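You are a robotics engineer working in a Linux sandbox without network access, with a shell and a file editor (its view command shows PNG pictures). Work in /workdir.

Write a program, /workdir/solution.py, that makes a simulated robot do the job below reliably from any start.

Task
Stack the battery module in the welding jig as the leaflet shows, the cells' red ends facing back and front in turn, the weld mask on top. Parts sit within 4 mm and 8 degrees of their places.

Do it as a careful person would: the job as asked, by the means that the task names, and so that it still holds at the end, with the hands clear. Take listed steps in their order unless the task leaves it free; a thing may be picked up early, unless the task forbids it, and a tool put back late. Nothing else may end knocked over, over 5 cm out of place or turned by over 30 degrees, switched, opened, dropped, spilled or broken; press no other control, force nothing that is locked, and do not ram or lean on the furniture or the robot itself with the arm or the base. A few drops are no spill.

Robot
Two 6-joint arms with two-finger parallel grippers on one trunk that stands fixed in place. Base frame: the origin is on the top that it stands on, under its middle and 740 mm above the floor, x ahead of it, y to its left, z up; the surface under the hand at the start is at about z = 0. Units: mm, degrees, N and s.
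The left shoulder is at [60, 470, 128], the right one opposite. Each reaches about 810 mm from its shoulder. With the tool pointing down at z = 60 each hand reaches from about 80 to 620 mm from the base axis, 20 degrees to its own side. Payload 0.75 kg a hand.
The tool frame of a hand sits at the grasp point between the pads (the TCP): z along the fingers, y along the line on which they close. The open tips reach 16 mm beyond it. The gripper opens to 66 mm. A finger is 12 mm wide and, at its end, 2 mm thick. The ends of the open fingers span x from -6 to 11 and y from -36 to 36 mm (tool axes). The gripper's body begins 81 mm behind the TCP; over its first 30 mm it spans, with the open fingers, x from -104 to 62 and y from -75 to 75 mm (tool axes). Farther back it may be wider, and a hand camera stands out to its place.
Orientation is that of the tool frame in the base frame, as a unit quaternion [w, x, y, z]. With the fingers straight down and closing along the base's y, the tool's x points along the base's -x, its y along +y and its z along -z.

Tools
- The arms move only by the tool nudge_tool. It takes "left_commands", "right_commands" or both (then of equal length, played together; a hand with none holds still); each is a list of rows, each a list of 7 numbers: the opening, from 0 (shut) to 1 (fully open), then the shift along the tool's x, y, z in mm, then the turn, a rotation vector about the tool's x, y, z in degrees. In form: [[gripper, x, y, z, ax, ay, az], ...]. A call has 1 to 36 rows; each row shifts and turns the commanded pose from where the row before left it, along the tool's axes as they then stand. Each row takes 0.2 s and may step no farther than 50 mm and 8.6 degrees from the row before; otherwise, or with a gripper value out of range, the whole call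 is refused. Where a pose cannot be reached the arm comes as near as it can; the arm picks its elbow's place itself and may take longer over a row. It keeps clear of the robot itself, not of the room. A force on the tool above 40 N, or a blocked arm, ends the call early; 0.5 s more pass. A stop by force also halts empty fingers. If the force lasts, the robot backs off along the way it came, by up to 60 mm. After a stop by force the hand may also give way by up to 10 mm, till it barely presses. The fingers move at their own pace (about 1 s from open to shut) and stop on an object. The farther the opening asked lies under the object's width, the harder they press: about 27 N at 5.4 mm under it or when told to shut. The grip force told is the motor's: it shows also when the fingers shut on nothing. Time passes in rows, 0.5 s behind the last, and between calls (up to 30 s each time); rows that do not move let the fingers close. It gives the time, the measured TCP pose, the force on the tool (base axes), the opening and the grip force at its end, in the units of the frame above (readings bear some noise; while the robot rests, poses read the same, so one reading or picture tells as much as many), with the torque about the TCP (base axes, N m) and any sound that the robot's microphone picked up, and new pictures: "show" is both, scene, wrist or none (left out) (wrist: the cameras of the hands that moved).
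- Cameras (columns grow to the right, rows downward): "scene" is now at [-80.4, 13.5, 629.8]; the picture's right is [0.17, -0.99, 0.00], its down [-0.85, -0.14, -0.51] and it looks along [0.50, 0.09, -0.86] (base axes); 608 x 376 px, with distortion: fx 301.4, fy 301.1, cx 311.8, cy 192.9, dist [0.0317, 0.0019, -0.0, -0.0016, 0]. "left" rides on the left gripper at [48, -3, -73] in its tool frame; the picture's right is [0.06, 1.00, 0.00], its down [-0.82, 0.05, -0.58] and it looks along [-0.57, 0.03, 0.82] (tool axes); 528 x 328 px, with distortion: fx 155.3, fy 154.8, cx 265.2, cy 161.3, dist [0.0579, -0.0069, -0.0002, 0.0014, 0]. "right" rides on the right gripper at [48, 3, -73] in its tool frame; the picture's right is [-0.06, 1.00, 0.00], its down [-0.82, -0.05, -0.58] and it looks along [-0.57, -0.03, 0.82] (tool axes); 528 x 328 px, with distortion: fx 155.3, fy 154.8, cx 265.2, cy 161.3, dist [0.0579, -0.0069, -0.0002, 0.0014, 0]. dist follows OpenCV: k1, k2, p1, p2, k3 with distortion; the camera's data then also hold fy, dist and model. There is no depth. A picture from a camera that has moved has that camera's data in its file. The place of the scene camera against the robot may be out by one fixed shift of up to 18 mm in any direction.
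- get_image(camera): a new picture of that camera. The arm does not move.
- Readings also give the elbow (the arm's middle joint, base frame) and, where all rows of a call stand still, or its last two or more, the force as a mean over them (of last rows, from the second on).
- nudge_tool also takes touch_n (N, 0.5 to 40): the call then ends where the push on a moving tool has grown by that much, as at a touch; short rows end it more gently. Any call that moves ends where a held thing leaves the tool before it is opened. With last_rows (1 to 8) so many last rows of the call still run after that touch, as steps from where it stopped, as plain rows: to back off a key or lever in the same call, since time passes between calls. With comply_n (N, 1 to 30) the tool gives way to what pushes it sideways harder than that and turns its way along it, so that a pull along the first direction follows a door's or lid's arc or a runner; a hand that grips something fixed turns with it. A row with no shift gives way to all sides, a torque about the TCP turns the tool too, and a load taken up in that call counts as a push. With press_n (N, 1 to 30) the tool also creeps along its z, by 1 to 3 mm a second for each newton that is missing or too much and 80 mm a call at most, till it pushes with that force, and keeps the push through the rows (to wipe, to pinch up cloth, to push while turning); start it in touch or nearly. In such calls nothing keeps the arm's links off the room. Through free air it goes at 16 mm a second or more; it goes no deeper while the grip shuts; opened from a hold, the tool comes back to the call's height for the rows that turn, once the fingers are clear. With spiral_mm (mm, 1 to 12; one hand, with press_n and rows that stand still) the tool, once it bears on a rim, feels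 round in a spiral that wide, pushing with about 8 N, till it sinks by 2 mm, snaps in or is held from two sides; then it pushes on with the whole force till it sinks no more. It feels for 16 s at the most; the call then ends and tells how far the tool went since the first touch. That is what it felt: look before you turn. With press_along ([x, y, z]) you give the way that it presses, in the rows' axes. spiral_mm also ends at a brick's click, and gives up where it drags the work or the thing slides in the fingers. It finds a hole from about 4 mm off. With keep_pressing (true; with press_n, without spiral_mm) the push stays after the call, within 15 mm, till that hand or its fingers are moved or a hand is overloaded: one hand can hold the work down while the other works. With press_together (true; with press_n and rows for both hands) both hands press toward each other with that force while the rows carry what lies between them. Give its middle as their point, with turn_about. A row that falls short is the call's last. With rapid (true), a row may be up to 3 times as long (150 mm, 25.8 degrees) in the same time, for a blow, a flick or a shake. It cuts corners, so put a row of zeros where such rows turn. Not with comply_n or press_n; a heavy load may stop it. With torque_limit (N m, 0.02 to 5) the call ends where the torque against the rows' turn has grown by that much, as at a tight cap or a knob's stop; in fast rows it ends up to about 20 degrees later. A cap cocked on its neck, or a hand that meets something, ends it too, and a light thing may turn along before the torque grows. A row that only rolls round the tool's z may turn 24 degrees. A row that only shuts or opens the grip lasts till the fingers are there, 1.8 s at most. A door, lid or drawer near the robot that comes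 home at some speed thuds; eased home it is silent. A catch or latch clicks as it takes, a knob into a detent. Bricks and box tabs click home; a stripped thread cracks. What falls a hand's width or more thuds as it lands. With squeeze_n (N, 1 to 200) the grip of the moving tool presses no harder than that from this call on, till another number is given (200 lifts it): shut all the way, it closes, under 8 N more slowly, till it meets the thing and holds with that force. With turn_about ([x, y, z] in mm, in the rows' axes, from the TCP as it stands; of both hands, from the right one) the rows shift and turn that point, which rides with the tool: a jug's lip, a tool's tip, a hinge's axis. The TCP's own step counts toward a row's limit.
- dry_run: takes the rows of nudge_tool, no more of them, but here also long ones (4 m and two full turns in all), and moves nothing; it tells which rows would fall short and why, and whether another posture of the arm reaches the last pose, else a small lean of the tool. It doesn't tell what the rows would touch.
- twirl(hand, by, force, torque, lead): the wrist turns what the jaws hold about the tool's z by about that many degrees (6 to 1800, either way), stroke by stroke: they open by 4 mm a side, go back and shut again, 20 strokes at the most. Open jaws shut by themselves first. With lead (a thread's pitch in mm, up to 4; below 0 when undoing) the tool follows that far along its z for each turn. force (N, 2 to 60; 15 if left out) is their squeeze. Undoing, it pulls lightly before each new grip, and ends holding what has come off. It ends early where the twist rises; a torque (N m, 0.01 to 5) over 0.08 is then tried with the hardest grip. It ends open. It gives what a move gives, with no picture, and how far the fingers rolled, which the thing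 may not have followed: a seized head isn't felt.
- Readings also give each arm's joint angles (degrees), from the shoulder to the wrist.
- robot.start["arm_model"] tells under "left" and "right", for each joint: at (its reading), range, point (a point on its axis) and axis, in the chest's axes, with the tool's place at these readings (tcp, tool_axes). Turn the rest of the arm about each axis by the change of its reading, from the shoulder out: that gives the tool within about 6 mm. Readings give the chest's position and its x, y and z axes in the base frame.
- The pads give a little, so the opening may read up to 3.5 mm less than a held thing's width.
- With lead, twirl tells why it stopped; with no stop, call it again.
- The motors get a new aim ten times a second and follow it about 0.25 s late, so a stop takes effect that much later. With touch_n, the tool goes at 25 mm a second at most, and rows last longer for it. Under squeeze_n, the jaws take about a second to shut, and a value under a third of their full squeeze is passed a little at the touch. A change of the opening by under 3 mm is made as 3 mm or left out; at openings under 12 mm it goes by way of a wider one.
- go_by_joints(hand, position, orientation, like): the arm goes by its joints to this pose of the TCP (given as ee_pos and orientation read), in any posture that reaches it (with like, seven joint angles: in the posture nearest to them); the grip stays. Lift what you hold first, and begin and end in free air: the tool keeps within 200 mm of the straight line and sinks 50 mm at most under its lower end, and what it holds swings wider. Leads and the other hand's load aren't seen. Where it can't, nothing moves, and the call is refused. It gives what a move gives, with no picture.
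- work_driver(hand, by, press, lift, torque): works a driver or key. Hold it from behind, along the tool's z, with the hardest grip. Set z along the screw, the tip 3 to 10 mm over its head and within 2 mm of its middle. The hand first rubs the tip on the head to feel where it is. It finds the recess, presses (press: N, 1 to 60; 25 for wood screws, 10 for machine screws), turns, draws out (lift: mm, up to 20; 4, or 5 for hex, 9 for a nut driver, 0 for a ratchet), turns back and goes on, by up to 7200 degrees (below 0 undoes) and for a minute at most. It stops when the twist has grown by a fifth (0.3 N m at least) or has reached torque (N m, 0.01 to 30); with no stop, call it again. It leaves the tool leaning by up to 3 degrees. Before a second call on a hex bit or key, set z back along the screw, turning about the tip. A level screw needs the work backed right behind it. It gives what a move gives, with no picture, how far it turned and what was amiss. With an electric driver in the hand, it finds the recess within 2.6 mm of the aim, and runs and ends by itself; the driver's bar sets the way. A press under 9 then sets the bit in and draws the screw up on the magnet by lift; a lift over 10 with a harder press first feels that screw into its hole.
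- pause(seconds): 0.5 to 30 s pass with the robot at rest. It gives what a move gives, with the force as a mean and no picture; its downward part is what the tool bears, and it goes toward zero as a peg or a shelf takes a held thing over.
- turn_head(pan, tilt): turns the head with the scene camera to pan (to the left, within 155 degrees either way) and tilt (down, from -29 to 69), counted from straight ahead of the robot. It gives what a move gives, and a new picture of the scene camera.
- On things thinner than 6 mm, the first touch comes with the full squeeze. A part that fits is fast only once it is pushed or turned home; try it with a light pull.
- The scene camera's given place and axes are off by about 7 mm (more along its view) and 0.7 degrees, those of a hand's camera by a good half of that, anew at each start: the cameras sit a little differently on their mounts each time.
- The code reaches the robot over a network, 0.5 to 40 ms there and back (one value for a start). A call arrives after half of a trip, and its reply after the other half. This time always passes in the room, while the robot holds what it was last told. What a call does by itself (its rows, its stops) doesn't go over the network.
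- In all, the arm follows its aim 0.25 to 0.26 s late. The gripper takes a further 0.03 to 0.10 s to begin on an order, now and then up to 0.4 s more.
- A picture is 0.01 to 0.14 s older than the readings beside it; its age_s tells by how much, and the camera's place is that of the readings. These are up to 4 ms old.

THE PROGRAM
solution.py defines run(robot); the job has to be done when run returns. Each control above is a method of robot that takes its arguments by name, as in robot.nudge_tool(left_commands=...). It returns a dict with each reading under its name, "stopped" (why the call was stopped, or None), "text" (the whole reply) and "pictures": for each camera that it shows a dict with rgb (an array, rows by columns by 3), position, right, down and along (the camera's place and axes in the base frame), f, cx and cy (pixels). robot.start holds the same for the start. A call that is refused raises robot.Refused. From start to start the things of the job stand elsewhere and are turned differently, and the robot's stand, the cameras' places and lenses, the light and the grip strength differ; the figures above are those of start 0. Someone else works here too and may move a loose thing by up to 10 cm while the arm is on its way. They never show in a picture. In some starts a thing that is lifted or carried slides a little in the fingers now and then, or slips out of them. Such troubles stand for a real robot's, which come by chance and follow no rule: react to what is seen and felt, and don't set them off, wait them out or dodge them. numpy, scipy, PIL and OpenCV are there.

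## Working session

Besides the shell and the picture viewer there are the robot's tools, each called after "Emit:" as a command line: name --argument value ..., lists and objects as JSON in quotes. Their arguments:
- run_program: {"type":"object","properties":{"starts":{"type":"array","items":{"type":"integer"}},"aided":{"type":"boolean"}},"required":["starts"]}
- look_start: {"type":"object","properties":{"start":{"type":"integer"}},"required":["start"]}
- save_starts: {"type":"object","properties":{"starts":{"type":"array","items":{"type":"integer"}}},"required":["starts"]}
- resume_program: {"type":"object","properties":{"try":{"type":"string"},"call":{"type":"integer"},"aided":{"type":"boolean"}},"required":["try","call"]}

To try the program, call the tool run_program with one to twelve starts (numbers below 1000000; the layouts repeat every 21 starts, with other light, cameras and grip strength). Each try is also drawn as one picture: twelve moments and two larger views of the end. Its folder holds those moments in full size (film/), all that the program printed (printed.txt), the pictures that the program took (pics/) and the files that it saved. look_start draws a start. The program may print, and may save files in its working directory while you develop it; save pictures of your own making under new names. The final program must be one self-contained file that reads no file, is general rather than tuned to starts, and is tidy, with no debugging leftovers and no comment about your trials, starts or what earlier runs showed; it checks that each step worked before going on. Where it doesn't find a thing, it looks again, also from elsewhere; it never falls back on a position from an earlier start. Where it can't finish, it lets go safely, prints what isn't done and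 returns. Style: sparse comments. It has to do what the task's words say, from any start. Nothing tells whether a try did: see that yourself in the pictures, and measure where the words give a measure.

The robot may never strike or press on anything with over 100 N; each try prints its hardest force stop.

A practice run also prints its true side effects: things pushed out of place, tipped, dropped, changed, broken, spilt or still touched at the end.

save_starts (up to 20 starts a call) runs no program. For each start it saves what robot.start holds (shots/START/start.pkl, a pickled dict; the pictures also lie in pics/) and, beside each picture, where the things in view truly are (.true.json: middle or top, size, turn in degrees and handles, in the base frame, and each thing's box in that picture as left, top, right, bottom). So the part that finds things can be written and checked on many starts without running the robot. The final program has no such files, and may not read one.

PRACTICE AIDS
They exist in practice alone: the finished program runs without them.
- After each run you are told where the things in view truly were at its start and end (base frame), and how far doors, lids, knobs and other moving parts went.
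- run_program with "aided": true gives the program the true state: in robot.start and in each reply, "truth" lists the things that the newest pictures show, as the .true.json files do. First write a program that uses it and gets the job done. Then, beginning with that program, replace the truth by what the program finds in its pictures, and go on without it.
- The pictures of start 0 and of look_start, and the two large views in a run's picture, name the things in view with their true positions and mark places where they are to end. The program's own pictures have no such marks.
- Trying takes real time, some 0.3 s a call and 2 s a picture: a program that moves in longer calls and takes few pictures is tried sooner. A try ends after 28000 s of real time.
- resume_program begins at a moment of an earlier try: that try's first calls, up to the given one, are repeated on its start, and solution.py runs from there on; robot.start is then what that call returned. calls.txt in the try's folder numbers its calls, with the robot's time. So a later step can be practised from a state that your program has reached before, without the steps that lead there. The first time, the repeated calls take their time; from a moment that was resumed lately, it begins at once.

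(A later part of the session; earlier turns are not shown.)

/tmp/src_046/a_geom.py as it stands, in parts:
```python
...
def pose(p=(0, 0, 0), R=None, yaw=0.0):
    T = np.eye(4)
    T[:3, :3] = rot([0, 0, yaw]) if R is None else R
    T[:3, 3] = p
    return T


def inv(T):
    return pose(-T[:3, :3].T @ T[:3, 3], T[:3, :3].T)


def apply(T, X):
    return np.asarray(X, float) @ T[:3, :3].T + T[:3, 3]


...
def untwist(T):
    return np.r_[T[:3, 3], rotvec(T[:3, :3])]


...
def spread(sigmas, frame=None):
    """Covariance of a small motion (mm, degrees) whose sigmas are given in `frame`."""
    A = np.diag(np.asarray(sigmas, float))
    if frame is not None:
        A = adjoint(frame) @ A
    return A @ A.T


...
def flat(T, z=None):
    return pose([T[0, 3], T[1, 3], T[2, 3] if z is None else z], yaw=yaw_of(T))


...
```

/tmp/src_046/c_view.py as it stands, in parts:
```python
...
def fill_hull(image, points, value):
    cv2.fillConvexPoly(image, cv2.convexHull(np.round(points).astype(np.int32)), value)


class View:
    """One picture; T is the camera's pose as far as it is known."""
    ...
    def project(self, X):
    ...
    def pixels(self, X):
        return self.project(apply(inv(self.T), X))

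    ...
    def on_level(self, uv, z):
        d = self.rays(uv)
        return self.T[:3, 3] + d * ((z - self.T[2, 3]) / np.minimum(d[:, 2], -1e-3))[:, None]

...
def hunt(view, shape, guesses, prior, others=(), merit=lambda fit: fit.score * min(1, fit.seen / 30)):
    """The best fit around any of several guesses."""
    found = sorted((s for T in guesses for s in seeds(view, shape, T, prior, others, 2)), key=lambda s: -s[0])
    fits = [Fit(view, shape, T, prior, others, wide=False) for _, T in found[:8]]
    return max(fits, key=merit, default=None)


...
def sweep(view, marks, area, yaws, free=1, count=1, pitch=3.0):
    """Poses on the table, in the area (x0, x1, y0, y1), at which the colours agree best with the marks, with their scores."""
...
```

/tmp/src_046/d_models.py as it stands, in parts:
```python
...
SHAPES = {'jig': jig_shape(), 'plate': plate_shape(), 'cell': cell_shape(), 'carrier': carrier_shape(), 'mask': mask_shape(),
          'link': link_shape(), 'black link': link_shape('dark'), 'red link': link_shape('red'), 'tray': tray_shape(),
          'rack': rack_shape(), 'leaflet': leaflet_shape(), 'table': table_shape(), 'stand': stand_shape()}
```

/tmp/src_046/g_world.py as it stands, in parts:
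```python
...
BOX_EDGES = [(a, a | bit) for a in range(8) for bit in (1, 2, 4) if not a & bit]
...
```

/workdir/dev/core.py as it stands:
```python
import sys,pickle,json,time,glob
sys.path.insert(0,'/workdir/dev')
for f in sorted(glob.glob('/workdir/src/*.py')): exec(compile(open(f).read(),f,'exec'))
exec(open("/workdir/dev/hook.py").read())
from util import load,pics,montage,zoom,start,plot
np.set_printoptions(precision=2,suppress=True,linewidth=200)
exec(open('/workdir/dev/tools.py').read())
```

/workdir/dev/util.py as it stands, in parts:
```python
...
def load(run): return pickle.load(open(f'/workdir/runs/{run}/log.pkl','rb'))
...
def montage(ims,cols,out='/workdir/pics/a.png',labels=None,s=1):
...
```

```bash
cd /workdir; cat runs/046_start147/printed.txt; ls runs/046_start147/pics | tr '\n' ' '; echo; wc -l runs/046_start147/calls.txt; grep -n "class Belief" -A62 src/a_geom.py; grep -n "need" src/d_models.py src/b_shape.py
```

```text
Trying again, because the left arm stopped: left hand out of reach, approached as far as the arm can.
Trying again, because no red link was found.
Trying again, because no red link was found.
Stopped because no red link was found. Not placed: red link, mask.
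000_left.json 000_left.png 000_right.json 000_right.png 000_scene.json 000_scene.png 004_scene.json 004_scene.png 005_scene.json 005_scene.png 006_scene.json 006_scene.png 009_left.json 009_left.png 011_left.json 011_left.png 014_left.json 014_left.png 017_left.json 017_left.png 019_left.json 019_left.png 024_right.json 024_right.png 026_right.json 026_right.png 029_right.json 029_right.png 031_right.json 031_right.png 034_right.json 034_right.png 037_scene.json 037_scene.png 041_right.json 041_right.png 046_right.json 046_right.png 050_right.json 050_right.png 056_left.json 056_left.png 060_left.json 060_left.png 063_left.json 063_left.png 070_right.json 070_right.png 075_right.json 075_right.png 078_right.json 078_right.png 083_left.json 083_left.png 087_left.json 087_left.png 090_left.json 090_left.png 094_left.json 094_left.png 099_right.json 099_right.png 1003_left.json 1003_left.png 1041_left.json 1041_left.png 1043_left.json 1043_left.png 1047_left.json 1047_left.png 1049_left.json 1049_left.png 104_left.json 104_left.png 1053_left.json 1053_left.png 1055_scene.json 1055_scene.png 1058_left.json 1058_left.png 1062_right.json 1062_right.png 1066_left.json 1066_left.png 1070_right.json 1070_right.png 1073_right.json 1073_right.png 1076_right.json 1076_right.png 1079_right.json 1079_right.png 1082_right.json 1082_right.png 1085_right.json 1085_right.png 1089_left.json 1089_left.png 108_right.json 108_right.png 1092_left.json 1092_left.png 1097_left.json 1097_left.png 1100_left.json 1100_left.png 1103_left.json 1103_left.png 1106_left.json 1106_left.png 1108_scene.json 1108_scene.png 1109_scene.json 1109_scene.png 110_right.json 110_right.png 1110_scene.json 1110_scene.png 1111_scene.json 1111_scene.png 1114_left.json 1114_left.png 1118_right.json 1118_right.png 1122_left.json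 1122_left.png 1126_right.json 1126_right.png 1129_right.json 1129_right.png 1132_right.json 1132_right.png 1135_right.json 1135_right.png 1138_right.json 1138_right.png 1141_right.json 1141_right.png 1145_left.json 1145_left.png 1148_left.json 1148_left.png 1152_left.json 1152_left.png 1155_left.json 1155_left.png 1159_left.json 1159_left.png 1162_left.json 1162_left.png 1164_scene.json 1164_scene.png 1165_scene.json 1165_scene.png 1166_scene.json 1166_scene.png 1167_scene.json 1167_scene.png 1170_left.json 1170_left.png 1174_right.json 1174_right.png 1178_left.json 1178_left.png 1182_right.json 1182_right.png 1185_right.json 1185_right.png 1188_right.json 1188_right.png 1191_right.json 1191_right.png 1194_right.json 1194_right.png 1197_right.json 1197_right.png 1201_left.json 1201_left.png 1204_left.json 1204_left.png 1208_left.json 1208_left.png 120_right.json 120_right.png 1211_left.json 1211_left.png 1215_left.json 1215_left.png 1218_left.json 1218_left.png 1220_scene.json 1220_scene.png 1221_scene.json 1221_scene.png 1222_scene.json 1222_scene.png 122_right.json 122_right.png 125_left.json 125_left.png 127_right.json 127_right.png 128_left.json 128_left.png 135_right.json 135_right.png 136_left.json 136_left.png 141_right.json 141_right.png 146_right.json 146_right.png 150_left.json 150_left.png 152_left.json 152_left.png 162_left.json 162_left.png 164_left.json 164_left.png 166_right.json 166_right.png 168_left.json 168_left.png 169_right.json 169_right.png 173_left.json 173_left.png 174_right.json 174_right.png 179_left.json 179_left.png 184_left.json 184_left.png 187_right.json 187_right.png 189_right.json 189_right.png 201_right.json 201_right.png 204_right.json 204_right.png 206_left.json 206_left.png 208_right.json 208_right.png 209_left.json 209_left.png 218_right.json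 218_right.png 219_left.json 219_left.png 224_right.json 224_right.png 228_right.json 228_right.png 232_left.json 232_left.png 234_left.json 234_left.png 240_left.json 240_left.png 243_left.json 243_left.png 245_right.json 245_right.png 247_left.json 247_left.png 248_right.json 248_right.png 255_left.json 255_left.png 256_right.json 256_right.png 262_left.json 262_left.png 265_left.json 265_left.png 269_left.json 269_left.png 273_right.json 273_right.png 275_right.json 275_right.png 281_right.json 281_right.png 283_right.json 283_right.png 285_left.json 285_left.png 288_right.json 288_right.png 289_left.json 289_left.png 303_right.json 303_right.png 304_left.json 304_left.png 310_right.json 310_right.png 313_right.json 313_right.png 317_right.json 317_right.png 320_right.json 320_right.png 322_right.json 322_right.png 328_right.json 328_right.png 331_right.json 331_right.png 333_left.json 333_left.png 335_right.json 335_right.png 336_left.json 336_left.png 340_right.json 340_right.png 341_left.json 341_left.png 346_right.json 346_right.png 350_right.json 350_right.png 353_right.json 353_right.png 356_right.json 356_right.png 361_right.json 361_right.png 363_right.json 363_right.png 365_left.json 365_left.png 367_right.json 367_right.png 368_left.json 368_left.png 384_right.json 384_right.png 385_left.json 385_left.png 389_right.json 389_right.png 390_left.json 390_left.png 395_right.json 395_right.png 398_right.json 398_right.png 403_right.json 403_right.png 406_left.json 406_left.png 408_left.json 408_left.png 413_left.json 413_left.png 415_left.json 415_left.png 417_left.json 417_left.png 425_left.json 425_left.png 427_left.json 427_left.png 435_left.json 435_left.png 440_left.json 440_left.png 445_left.json 445_left.png 447_left.json 447_left.png 449_left.json 449_left.png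 459_left.json 459_left.png 461_left.json 461_left.png 463_left.json 463_left.png 470_left.json 470_left.png 472_left.json 472_left.png 478_left.json 478_left.png 483_left.json 483_left.png 487_left.json 487_left.png 489_left.json 489_left.png 491_left.json 491_left.png 497_left.json 497_left.png 499_left.json 499_left.png 501_left.json 501_left.png 508_left.json 508_left.png 510_left.json 510_left.png 517_left.json 517_left.png 522_left.json 522_left.png 526_left.json 526_left.png 528_left.json 528_left.png 530_left.json 530_left.png 538_left.json 538_left.png 541_left.json 541_left.png 544_left.json 544_left.png 551_left.json 551_left.png 553_left.json 553_left.png 560_left.json 560_left.png 565_left.json 565_left.png 569_left.json 569_left.png 571_left.json 571_left.png 573_left.json 573_left.png 580_left.json 580_left.png 583_left.json 583_left.png 585_left.json 585_left.png 595_left.json 595_left.png 597_left.json 597_left.png 605_left.json 605_left.png 610_left.json 610_left.png 614_left.json 614_left.png 616_left.json 616_left.png 618_left.json 618_left.png 623_left.json 623_left.png 625_left.json 625_left.png 627_left.json 627_left.png 635_left.json 635_left.png 637_left.json 637_left.png 643_left.json 643_left.png 647_left.json 647_left.png 651_left.json 651_left.png 675_right.json 675_right.png 677_right.json 677_right.png 688_right.json 688_right.png 694_right.json 694_right.png 696_right.json 696_right.png 699_right.json 699_right.png 703_right.json 703_right.png 706_right.json 706_right.png 710_right.json 710_right.png 713_left.json 713_left.png 715_left.json 715_left.png 730_left.json 730_left.png 732_left.json 732_left.png 734_left.json 734_left.png 740_left.json 740_left.png 742_left.json 742_left.png 746_left.json 746_left.png 750_right.json 750_right.png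 752_right.json 752_right.png 765_right.json 765_right.png 772_right.json 772_right.png 774_right.json 774_right.png 787_right.json 787_right.png 789_right.json 789_right.png 793_right.json 793_right.png 795_right.json 795_right.png 797_right.json 797_right.png 802_right.json 802_right.png 804_right.json 804_right.png 806_right.json 806_right.png 821_right.json 821_right.png 823_right.json 823_right.png 827_right.json 827_right.png 830_left.json 830_left.png 832_left.json 832_left.png 838_left.json 838_left.png 840_left.json 840_left.png 842_left.json 842_left.png 844_left.json 844_left.png 846_left.json 846_left.png 850_left.json 850_left.png 852_scene.json 852_scene.png 855_right.json 855_right.png 857_right.json 857_right.png 859_right.json 859_right.png 866_right.json 866_right.png 868_right.json 868_right.png 870_right.json 870_right.png 875_right.json 875_right.png 889_right.json 889_right.png 891_right.json 891_right.png 895_right.json 895_right.png 909_left.json 909_left.png 911_left.json 911_left.png 932_left.json 932_left.png 934_left.json 934_left.png 942_left.json 942_left.png 958_left.json 958_left.png 961_left.json 961_left.png 965_left.json 965_left.png 992_left.json 992_left.png 994_left.json 994_left.png 
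1158 runs/046_start147/calls.txt
src/d_models.py:124:    return s.done(period=180, need=.36, grips=ways)
src/d_models.py:200:    return s.done(period=180, need=.38, grips=ways, lies=[(0, 39, 0), (0, 180, 0)], ups=ups, repeats=SLOTS)
src/d_models.py:223:    return s.done(period=180, need=.3, grips=LINK_GRIPS, lies=[(0, 90, 0), (0, 180, 0), (145.6, 0, 0)])
src/b_shape.py:88:    def done(self, period=360, grips=(), holds=None, hollow=False, need=.42,
src/b_shape.py:99:        self.period, self.grips, self.holds, self.hollow, self.need = period, grips, holds, hollow, need
```

```bash
cd /workdir; sed -n '/def refind/,$p' src/i_job.py
```

```text
    def refind(self, thing):
        """Looks for a lost thing in the places where it may have settled, then everywhere."""
        world, last = self.world, self.world.where(thing)[:3, 3]
        for place in (p for p in thing.haunts if (p.base or p is thing.place) and norm(self.seat(p)[:2, 3] - last[:2]) < 60):
            view = self.close_view(apply(self.seat(place), [0, 0, thing.shape.top]), (150, 180, 210, 250))
            if view:
                if place.base:
                    world.see(view, place.base, .35)
                world.locate(thing, place.T, [3, 3, 3, 2, 2, 3], place.base)
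                thing.lost, thing.place = not world.see(view, thing, .46 if thing.kind == 'plate' else None), place
                if not thing.lost:
                    return
        thing.haunts, thing.place = [], None
        self.search([thing], last if last.any() else None)

    def fill(self, kind, place):
        world, failures, pending = self.world, 0, None
        for _ in range(18):
            try:
                if pending:
                    self.recover(pending)
                    pending = None
                wanted = [t for t in world.things if t.kind == kind and not t.done]
                for thing in world.things:
                    needed = thing.shape.holds and any(t.base is thing for t in wanted) or thing in wanted and thing.haunts
                    if thing.lost and needed:
                        self.refind(thing)
                if not any(t in world.known() for t in wanted):
                    self.refind(wanted[0])
                things = [t for t in wanted if t in world.known()]
                if not things:
                    failures += 2
                    raise Trouble(f'no {kind} was found')
                there = [t for t in things if t.place is place]
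                if there and self.sits(there[0], place):
                    there[0].done = True
                    return
                self.bring(there or things, place)
            except Trouble as trouble:
                note('TROUBLE', trouble)  #dev
                failures, pending = failures + 1, trouble
                if failures > 8:
                    raise
                print(f'Trying again, because {trouble}.')
        raise Trouble(f'the {kind} does not sit right')

    def steps(self):
        def at(x, y, z, rims, yaw=0):
            return Place(self.jig, pose([x, y, z], yaw=yaw), rims)

        def cell(k):
            top = (108, [(0, np.sign(BAYS[k]) * 14, 0)]) if k in (0, 5) else (102, [(0, 14, 0), (0, -14, 0)])
            return at(0, BAYS[k], FLOOR, [top, (WALL_TOP - FLOOR, [(28, 0, 0), (-28, 0, 0)])], 180 * (k % 2))

        def link(x, y):
            return at(x, y, FLOOR + 113.2, [(6.8, ())])

        rack = next(t for t in self.world.things if t.kind == 'rack')
        slots = -SLOTS if self.belief[rack][1, 3] > 0 else SLOTS
        return [*(('plate', at(0, y, FLOOR, [(WALL_TOP - FLOOR, ())])) for y in slots),
                *(('cell', cell(k)) for k in (0, 2, 4, 1, 3, 5)),
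                ('carrier', at(0, 0, FLOOR + 108.6, [(39.4, ())])),
                *(('link', link(STUD_X, y)) for y in SLOTS[::2]),
                *(('link', link(-STUD_X, y)) for y in SLOTS[1::2]),
                ('black link', link(-STUD_X, 3 * PITCH)), ('red link', link(-STUD_X, -3 * PITCH)),
                ('mask', at(0, 0, FLOOR + 115.2, [(16.4, ())]))]

    def work(self):
        self.survey()
        self.todo = self.steps()
        while self.todo:
            checkpoint(self)  #dev
            self.fill(*self.todo[0])
            self.todo.pop(0)

    def withdraw(self):
        """Leaves both hands empty and clear."""
        for arm in self.arms:
            for step in (self.back_off, lambda arm: self.unload(arm, anywhere=True), self.back_off, self.park):
                try:
                    if arm.held or not arm.parked:
                        step(arm)
                except Trouble as trouble:
                    print(f'While withdrawing, {trouble}.')


def run(robot):
    job = Job(robot)
    try:
        job.work()
    except Trouble as trouble:
        left = ', '.join(kind for kind, _ in job.todo) or 'all parts'
        print(f'Stopped because {trouble}. Not placed: {left}.')
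    finally:
        job.withdraw()
```

View /workdir/runs/046_start147/film.png

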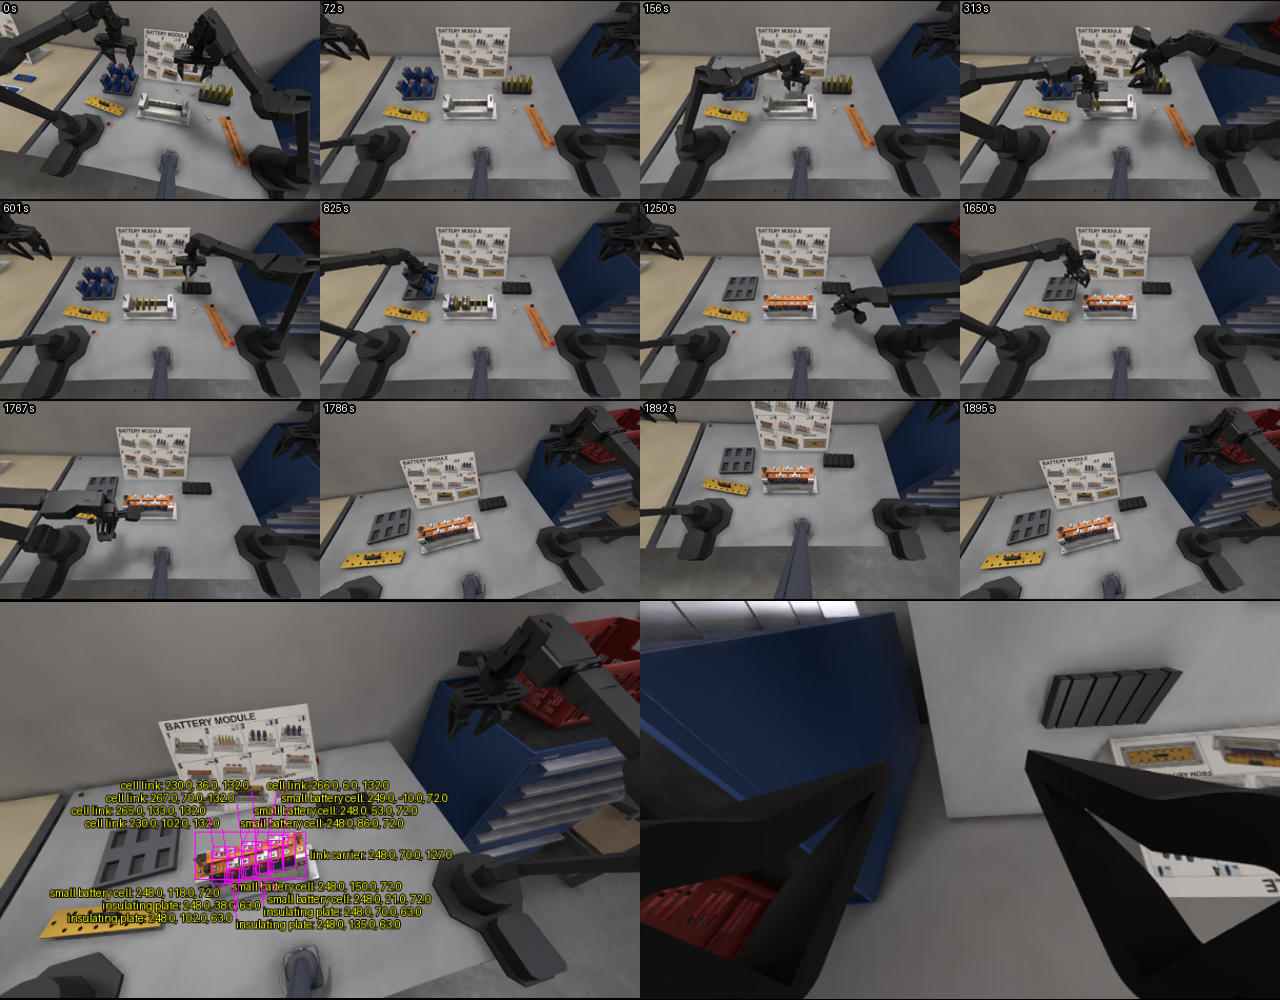

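```bash
cd /workdir/dev; cat > t_b.py <<'E'
from core import *
def rd(p): return cv2.imread(p)[:,:,::-1].copy()
def pic(p):
    d=json.load(open(p.replace('.png','.json'))); d['rgb']=rd(p); return d
R='/workdir/runs/046_start147/pics/'
ims=[]
for f in ('1053_left','1055_scene','1062_right','1070_right','1073_right','1076_right','1079_right','1082_right','1085_right'):
    v=View(pic(R+f+'.png'));im=rd(R+f+'.png')
    u=v.pixels(np.array([[697,-184,8.]]))[0]
    print(f,v.T[:3,3],u)
    cv2.circle(im,tuple(np.round(u).astype(int).tolist()),22,(0,255,0),1)
    ims.append(cv2.resize(im,(528,328)))
montage(ims,3,s=1)
E
python t_b.py; grep -n "def leaflet" -A32 ../src/d_models.py; grep -n "def link" -A32 ../src/d_models.py; grep -n "def table" -A22 ../src/d_models.py
```

```text
1053_left [158.5 169.5 229. ] [156.65 195.63]
1055_scene [-77.2  -0.2 631.8] [356.1 113.8]
1062_right [343.7 -50.3 214.1] [ -5.35 145.75]
1070_right [ 468.6 -301.   213.5] [285.68 194.39]
1073_right [ 526.9 -476.8  228. ] [450.11 146.41]
1076_right [ 305.8 -476.   228.9] [428.45 256.49]
1079_right [ 470.1 -264.9  214.2] [261.34 192.37]
1082_right [ 307.4 -240.2  231. ] [178.89 263.43]
1085_right [  80.8 -242.6  227.1] [-92.15 223.72]
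251:def leaflet_shape():
252-    s = Shape(10)
253-    s.line((0, -211.5, 5), (0, 211.5, 5), (-1, 0, 0), BRIGHT)
254-    s.line((151.5, -211.5, 266), (151.5, 211.5, 266), (0, 0, 1), BRIGHT)
255-    for e in (-1, 1):
256-        s.line((0, e * 211.5, 5), (151.5, e * 211.5, 266), (0, e, 0), BRIGHT)
257-    for z in range(0, 280, 20):
258-        s.solid(.577 * z - 4, 220, -220, 220, z, z + 20)
259-    return s.done(hollow=True)
260-
261-
262-def table_shape():
263-    """The table from the middle of its back edge, with the wall behind it and limits to both sides."""
264-    s = Shape(12)
265-    s.solid(-15, 200, -900, 900, 0, 900)
266-    for e in (-1, 1):
267-        s.line((0, e * 260, 0), (0, e * 590, 0), (1, 0, 0), BRIGHT)
268-        s.line((0, e * TABLE_HALF, 0), (-380, e * TABLE_HALF, 0), (0, e, 0), BRIGHT)
269-        s.solid(-900, 0, e * (TABLE_HALF + 130), e * 900, 0, 900)
270-    return s.done(hollow=True)
271-
272-
273-def stand_shape():
274-    s = Shape()
275-    drums = [(0, 0, 49, 38), (0, 0, 32, 100)]
276-    drums += [(60, y, r, z) for y in (-470, 470) for r, z in ((110, 12), (66, 80), (50, 160))]
277-    for x, y, r, z in drums:
278-        for a, b in ((r, .42 * r), (.42 * r, r), (.76 * r, .76 * r)):
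279-            s.solid(x - a, x + a, y - b, y + b, 0, z)
280-    for z in range(100, 500, 80):
281-        s.solid(-.2 * z - 10, 36 - .2 * z, -18, 18, z, z + 80)
282-    for y in (-470, 470):
283-        s.solid(-150, 60, y - 55, y + 55, 0, 80)
73:def link_grips():
74-    along, across = dict(thick=10, gap=24, release=16), dict(thick=14.8, gap=26, release=20, cost=4)
75-    ways = grips(0, 5, range(-30, 31, 10), **along) + grips(90, 7, range(-30, 31, 10), **across)
76-    for roll, yaw in itertools.product(range(-21, 22, 7), range(-30, 31, 10)):
77-        if roll or yaw:
78-            skew = dict(leans=range(-35, 56, 5), roll=roll, yaw=yaw)
79-            ways += grips(0, 5 + abs(roll) / 6, **along, **skew) + grips(90, 7 + abs(roll) / 22, **across, **skew)
80-    ways += rescue_grips(1, [(0, 0, 9), (0, 0, 11)], (0, 2), **along) + rescue_grips(0, [(0, 0, 7.5)], (0, 2), **across)
81-    ways += rescue_grips(2, [(0, 0, 7.5)], (0, 2), **across)
82-    ways += rescue_grips(1, [(0, 0, 1)], (1, 4, 7), 2, thick=48, gap=60, release=56)
83-    return sorted(ways, key=lambda grip: grip.cost)
84-
85-
86-LINK_GRIPS = link_grips()
87-
88-
89-def jig_shape():
90-    s = Shape()
91-    inner, slot, groove, post = 28.9, 2.25, 33.8, 96.3
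92-    s.block(-54.4, 54.4, -150, 150, 0, FLOOR, step=5, bevel=.8)
93-    for e in (-1, 1):
94-        s.block(-40, 40, e * post, e * 125.5, FLOOR, POST_TOP, step=4, bevel=.8)
95-        s.rod(0, e * PIN_Y, POST_TOP + 3, PIN_TOP - 7, 3.95, DARK)
96-        s.solid(-2.8, 2.8, e * PIN_Y - 2.8, e * PIN_Y + 2.8, POST_TOP, PIN_TOP)
97-        s.line((e * 40, -post, WALL_TOP), (e * 40, post, WALL_TOP), (e, 0, 1), step=4)
98-        s.solid(e * groove, e * 40, -post, post, FLOOR, WALL_TOP)
99-        s.line((-inner, e * post, FLOOR), (inner, e * post, FLOOR), (0, e, 0), BRIGHT, step=4)
100-        for y0, y1 in zip([*(SLOTS + slot), -post], [post, *(SLOTS - slot)]):
101-            s.solid(e * inner, e * 40, y0, y1, FLOOR, WALL_TOP)
102-            s.line((e * inner, y0, WALL_TOP), (e * inner, y1, WALL_TOP), (-e, 0, 1))
103-        for y in SLOTS:
104-            for o in (-1, 1):
105-                a = (e * inner, y + o * slot, WALL_TOP)
--
203:def link_shape(knob=None):
204-    s = Shape(1.5)
205-    s.solid(-7.4, 7.4, -24, 24, 0, 2)
206-    s.rect(-7.4, 7.4, -24, 24, 1.8, trim=1)
207-    s.rect(-6.8, 6.8, -23.4, 23.4, 0, trim=1)
208-    s.block(-7.4, 7.4, -5, 5, 2, 15, {'dark': DARK, 'red': RED, None: ANY}[knob], trim=1, bevel=.5)
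209-    for e in (-1, 1):
210-        s.ring(0, e * PITCH / 2, 1.8, 4.25, hole=True)
211-        s.ring(0, e * PITCH / 2, .2, 4.25, hole=True)
212-    if knob:
213-        s.mark((-5, 5), (-21, -11, 11, 21), 2, 'orange', .7)
214-        s.mark((-3, 3), [0], 12, knob, .5)
215-        s.mark((-22, 22), (-16, 16), 2, 'orange', -.8)
216-        s.mark([0], (-36, 36), 2, 'orange', -.4)
217-    else:
218-        s.mark((-4, 4), (-19, -10, 10, 19), 2, 'busy', .7)
219-        s.mark((-4, 4), [0], 10, 'busy', .3)
220-        s.mark((-26, 26), (-20, 0, 20), 2, 'busy', -.5)
221-        s.mark((-6, 6), (-50, -38, 38, 50), 2, 'busy', -.7)
222-        s.mark([0], (-10, 0, 10), 4, 'orange', -1)
223-    return s.done(period=180, need=.3, grips=LINK_GRIPS, lies=[(0, 90, 0), (0, 180, 0), (145.6, 0, 0)])
224-
225-
226-def tray_shape():
227-    s = Shape(5)
228-    s.block(-92, 92, -92, 92, 0, 20, DARK, foot=True, bevel=1)
229-    s.mark((-85, 0, 85), (-85, 85), 18, 'dark', .3)
230-    s.mark((-102, 102), (-70, 0, 70), 10, 'dark', -.2)
231-    s.mark((-70, 0, 70), (-102, 102), 10, 'dark', -.2)
232-    for x, y in TRAY_SPOTS:
233-        s.mark((x - 18, x + 18), [y], 45, 'blue', .08)
234-        s.mark((x + 13, x + 23), (y - 9, y + 9), 113, 'red', .1)
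235-    return s.done(holds=('cell', TRAY_SPOTS, 5))
262:def table_shape():
263-    """The table from the middle of its back edge, with the wall behind it and limits to both sides."""
264-    s = Shape(12)
265-    s.solid(-15, 200, -900, 900, 0, 900)
266-    for e in (-1, 1):
267-        s.line((0, e * 260, 0), (0, e * 590, 0), (1, 0, 0), BRIGHT)
268-        s.line((0, e * TABLE_HALF, 0), (-380, e * TABLE_HALF, 0), (0, e, 0), BRIGHT)
269-        s.solid(-900, 0, e * (TABLE_HALF + 130), e * 900, 0, 900)
270-    return s.done(hollow=True)
271-
272-
273-def stand_shape():
274-    s = Shape()
275-    drums = [(0, 0, 49, 38), (0, 0, 32, 100)]
276-    drums += [(60, y, r, z) for y in (-470, 470) for r, z in ((110, 12), (66, 80), (50, 160))]
277-    for x, y, r, z in drums:
278-        for a, b in ((r, .42 * r), (.42 * r, r), (.76 * r, .76 * r)):
279-            s.solid(x - a, x + a, y - b, y + b, 0, z)
280-    for z in range(100, 500, 80):
281-        s.solid(-.2 * z - 10, 36 - .2 * z, -18, 18, z, z + 80)
282-    for y in (-470, 470):
283-        s.solid(-150, 60, y - 55, y + 55, 0, 80)
284-    return s.done()
```

View /workdir/pics/a.png

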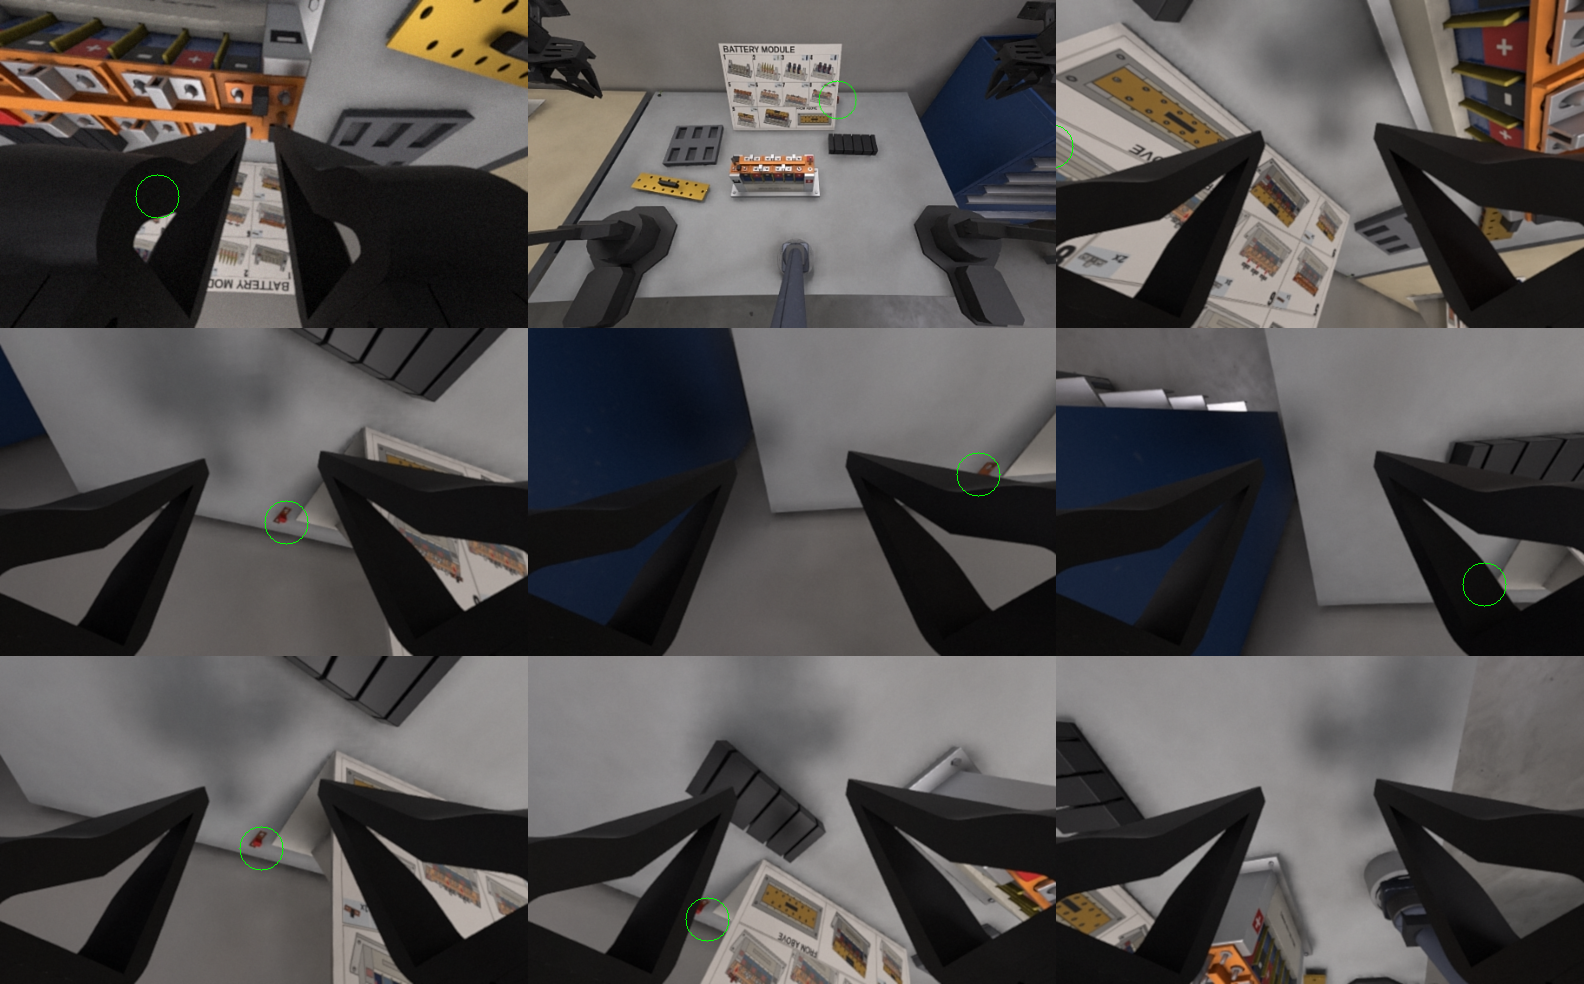

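```bash
cd /workdir/dev; cat > t_b.py <<'E'
from core import *
def rd(p): return cv2.imread(p)[:,:,::-1].copy()
def pic(p):
    d=json.load(open(p.replace('.png','.json'))); d['rgb']=rd(p); return d
R='/workdir/runs/046_start147/pics/'
view=View(pic(R+'005_scene.png'))
guesses=[inv(view.T)@pose([x,y,0]) for x in range(380,621,60) for y in range(-120,121,60)]
fit=hunt(view,SHAPES['leaflet'],guesses,spread([13,13,4,.5,.5,3]))
L=flat(view.T@fit.T,0);print('leaflet',fit.score,untwist(view.T@fit.T))
view=View(pic(R+'006_scene.png'))
guesses=[inv(view.T)@pose([x,y,0]) for x in range(560,861,60) for y in range(-120,121,60)]
fit=hunt(view,SHAPES['table'],guesses,spread([13,13,4,.5,.5,1.5]));print('table',fit.score,untwist(view.T@fit.T))
import os
fs=sorted([f[:-4] for f in os.listdir(R) if f.endswith('png') and 36<int(f.split('_')[0])<150],key=lambda f:int(f.split('_')[0]))
for f in fs:
    v=View(pic(R+f+'.png'));print(f,v.T[:3,3],v.on_level([v.c],0)[0][:2],end=' | ')
ims=[]
for f in ('037_scene','1070_right','1079_right','1073_right'):
    v=View(pic(R+f+'.png'));im=rd(R+f+'.png')
    cover=np.zeros((v.h,v.w),np.uint8)
    for box in apply(inv(v.T)@L,SHAPES['leaflet'].corners):
        X=np.concatenate([np.linspace(box[a],box[b],8) for a,b in BOX_EDGES]);X=X[X[:,2]>10]
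        if len(X)>2: fill_hull(cover,v.project(X),1)
    cover=cv2.dilate(cover,np.ones((5,5)))
    u=v.pixels(np.array([[697,-184,8.]]))[0].astype(int)
    im2=cv2.resize(im,None,fx=4,fy=4,interpolation=cv2.INTER_CUBIC)
    cs,_=cv2.findContours(cv2.resize(cover,None,fx=4,fy=4,interpolation=cv2.INTER_NEAREST),cv2.RETR_LIST,cv2.CHAIN_APPROX_NONE)
    cv2.drawContours(im2,cs,-1,(0,255,0),1)
    x0=min(max(u[0]-70,0),v.w-160);y0=u[1]-70
    ims.append(im2[y0*4:(y0+110)*4,x0*4:(x0+160)*4])
    for free in (1-cover.astype('float32'),1):
        print('\n',f,[(round(s,2),T[:2,3]) for s,T in sweep(v,SHAPES['red link'].marks,(560,725,-400,-100),range(0,180,15),free,2)])
montage(ims,2,s=1)
E
python t_b.py
```

```text
leaflet 0.8261058131370117 [501.47  61.9    7.94   0.2   -0.45   0.43]
table 0.8183651876619404 [748.23  80.05   6.36  -0.02  -0.26   0.06]
037_scene [-77.2  -0.2 631.8] [317.87  -0.85] | 041_right [ 229.8 -218.   138. ] [328.42 -96.14] | 046_right [ 568.  -317.1  104.4] [698.57 -26.85] | 050_right [413.1 -88.2 145.4] [417.17 -20.3 ] | 056_left [400.6  81.3 123.2] [510.91 -38.01] | 060_left [106.4 316.6 171.4] [102.56 288.59] | 063_left [112.4 317.1 169.6] [105.6  294.34] | 070_right [ 177.5 -166.3  122.2] [252.26 -18.59] | 075_right [ 540.  -305.1   98.8] [651.85 -28.41] | 078_right [ 578.5 -315.7  105.9] [881.75 338.03] | 083_left [380.6 143.8 230.1] [454.01  75.12] | 087_left [319.4  48.1 151.8] [384.57  36.53] | 090_left [321.   13.9 149.5] [385.16   2.24] | 094_left [320.6  82.3 149.3] [385.05  71.89] | 099_right [339.1 -53.1 214.8] [445.86  84.26] | 104_left [387.2 273.7 146.8] [403.72 209.79] | 108_right [ 362.1 -288.9  222. ] [ 504.4  -308.03] | 110_right [ 366.3 -279.2  206.3] [ 503.2 -297.6] | 120_right [ 360.5 -282.7  197.6] [ 487.04 -301.2 ] | 122_right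 [203.4   7.7 266.3] [378.1   -9.56] | 125_left [212.7 262.7 329.5] [  458.57 -1260.46] | 127_right [206.3   8.1 230.2] [353.52  -8.54] | 128_left [212.4 262.8 329.1] [  456.18 -1254.36] | 135_right [205.7   7.6 220.5] [343.95  -9.16] | 136_left [211.6 262.7 328.8] [  453.56 -1250.56] | 141_right [205.8   6.6 168.2] [310.81  -4.37] | 146_right [204.5   5.7 219.4] [339.46  -9.19] | 
 037_scene [(0.5, array([ 632., -199.])), (0.13, array([ 599., -193.]))]

 037_scene [(0.5, array([ 632., -199.])), (0.17, array([ 725., -145.]))]

 1070_right [(0.68, array([ 686., -196.])), (0.18, array([ 653., -190.]))]

 1070_right [(0.68, array([ 686., -196.])), (0.18, array([ 653., -190.]))]

 1079_right [(0.66, array([ 680., -199.])), (0.13, array([ 647., -196.]))]

 1079_right [(0.66, array([ 680., -199.])), (0.13, array([ 647., -196.]))]

 1073_right [(0.24, array([ 689., -187.])), (0.24, array([ 689., -154.]))]

 1073_right [(0.29, array([ 677., -172.])), (0.29, array([ 710., -172.]))]
```

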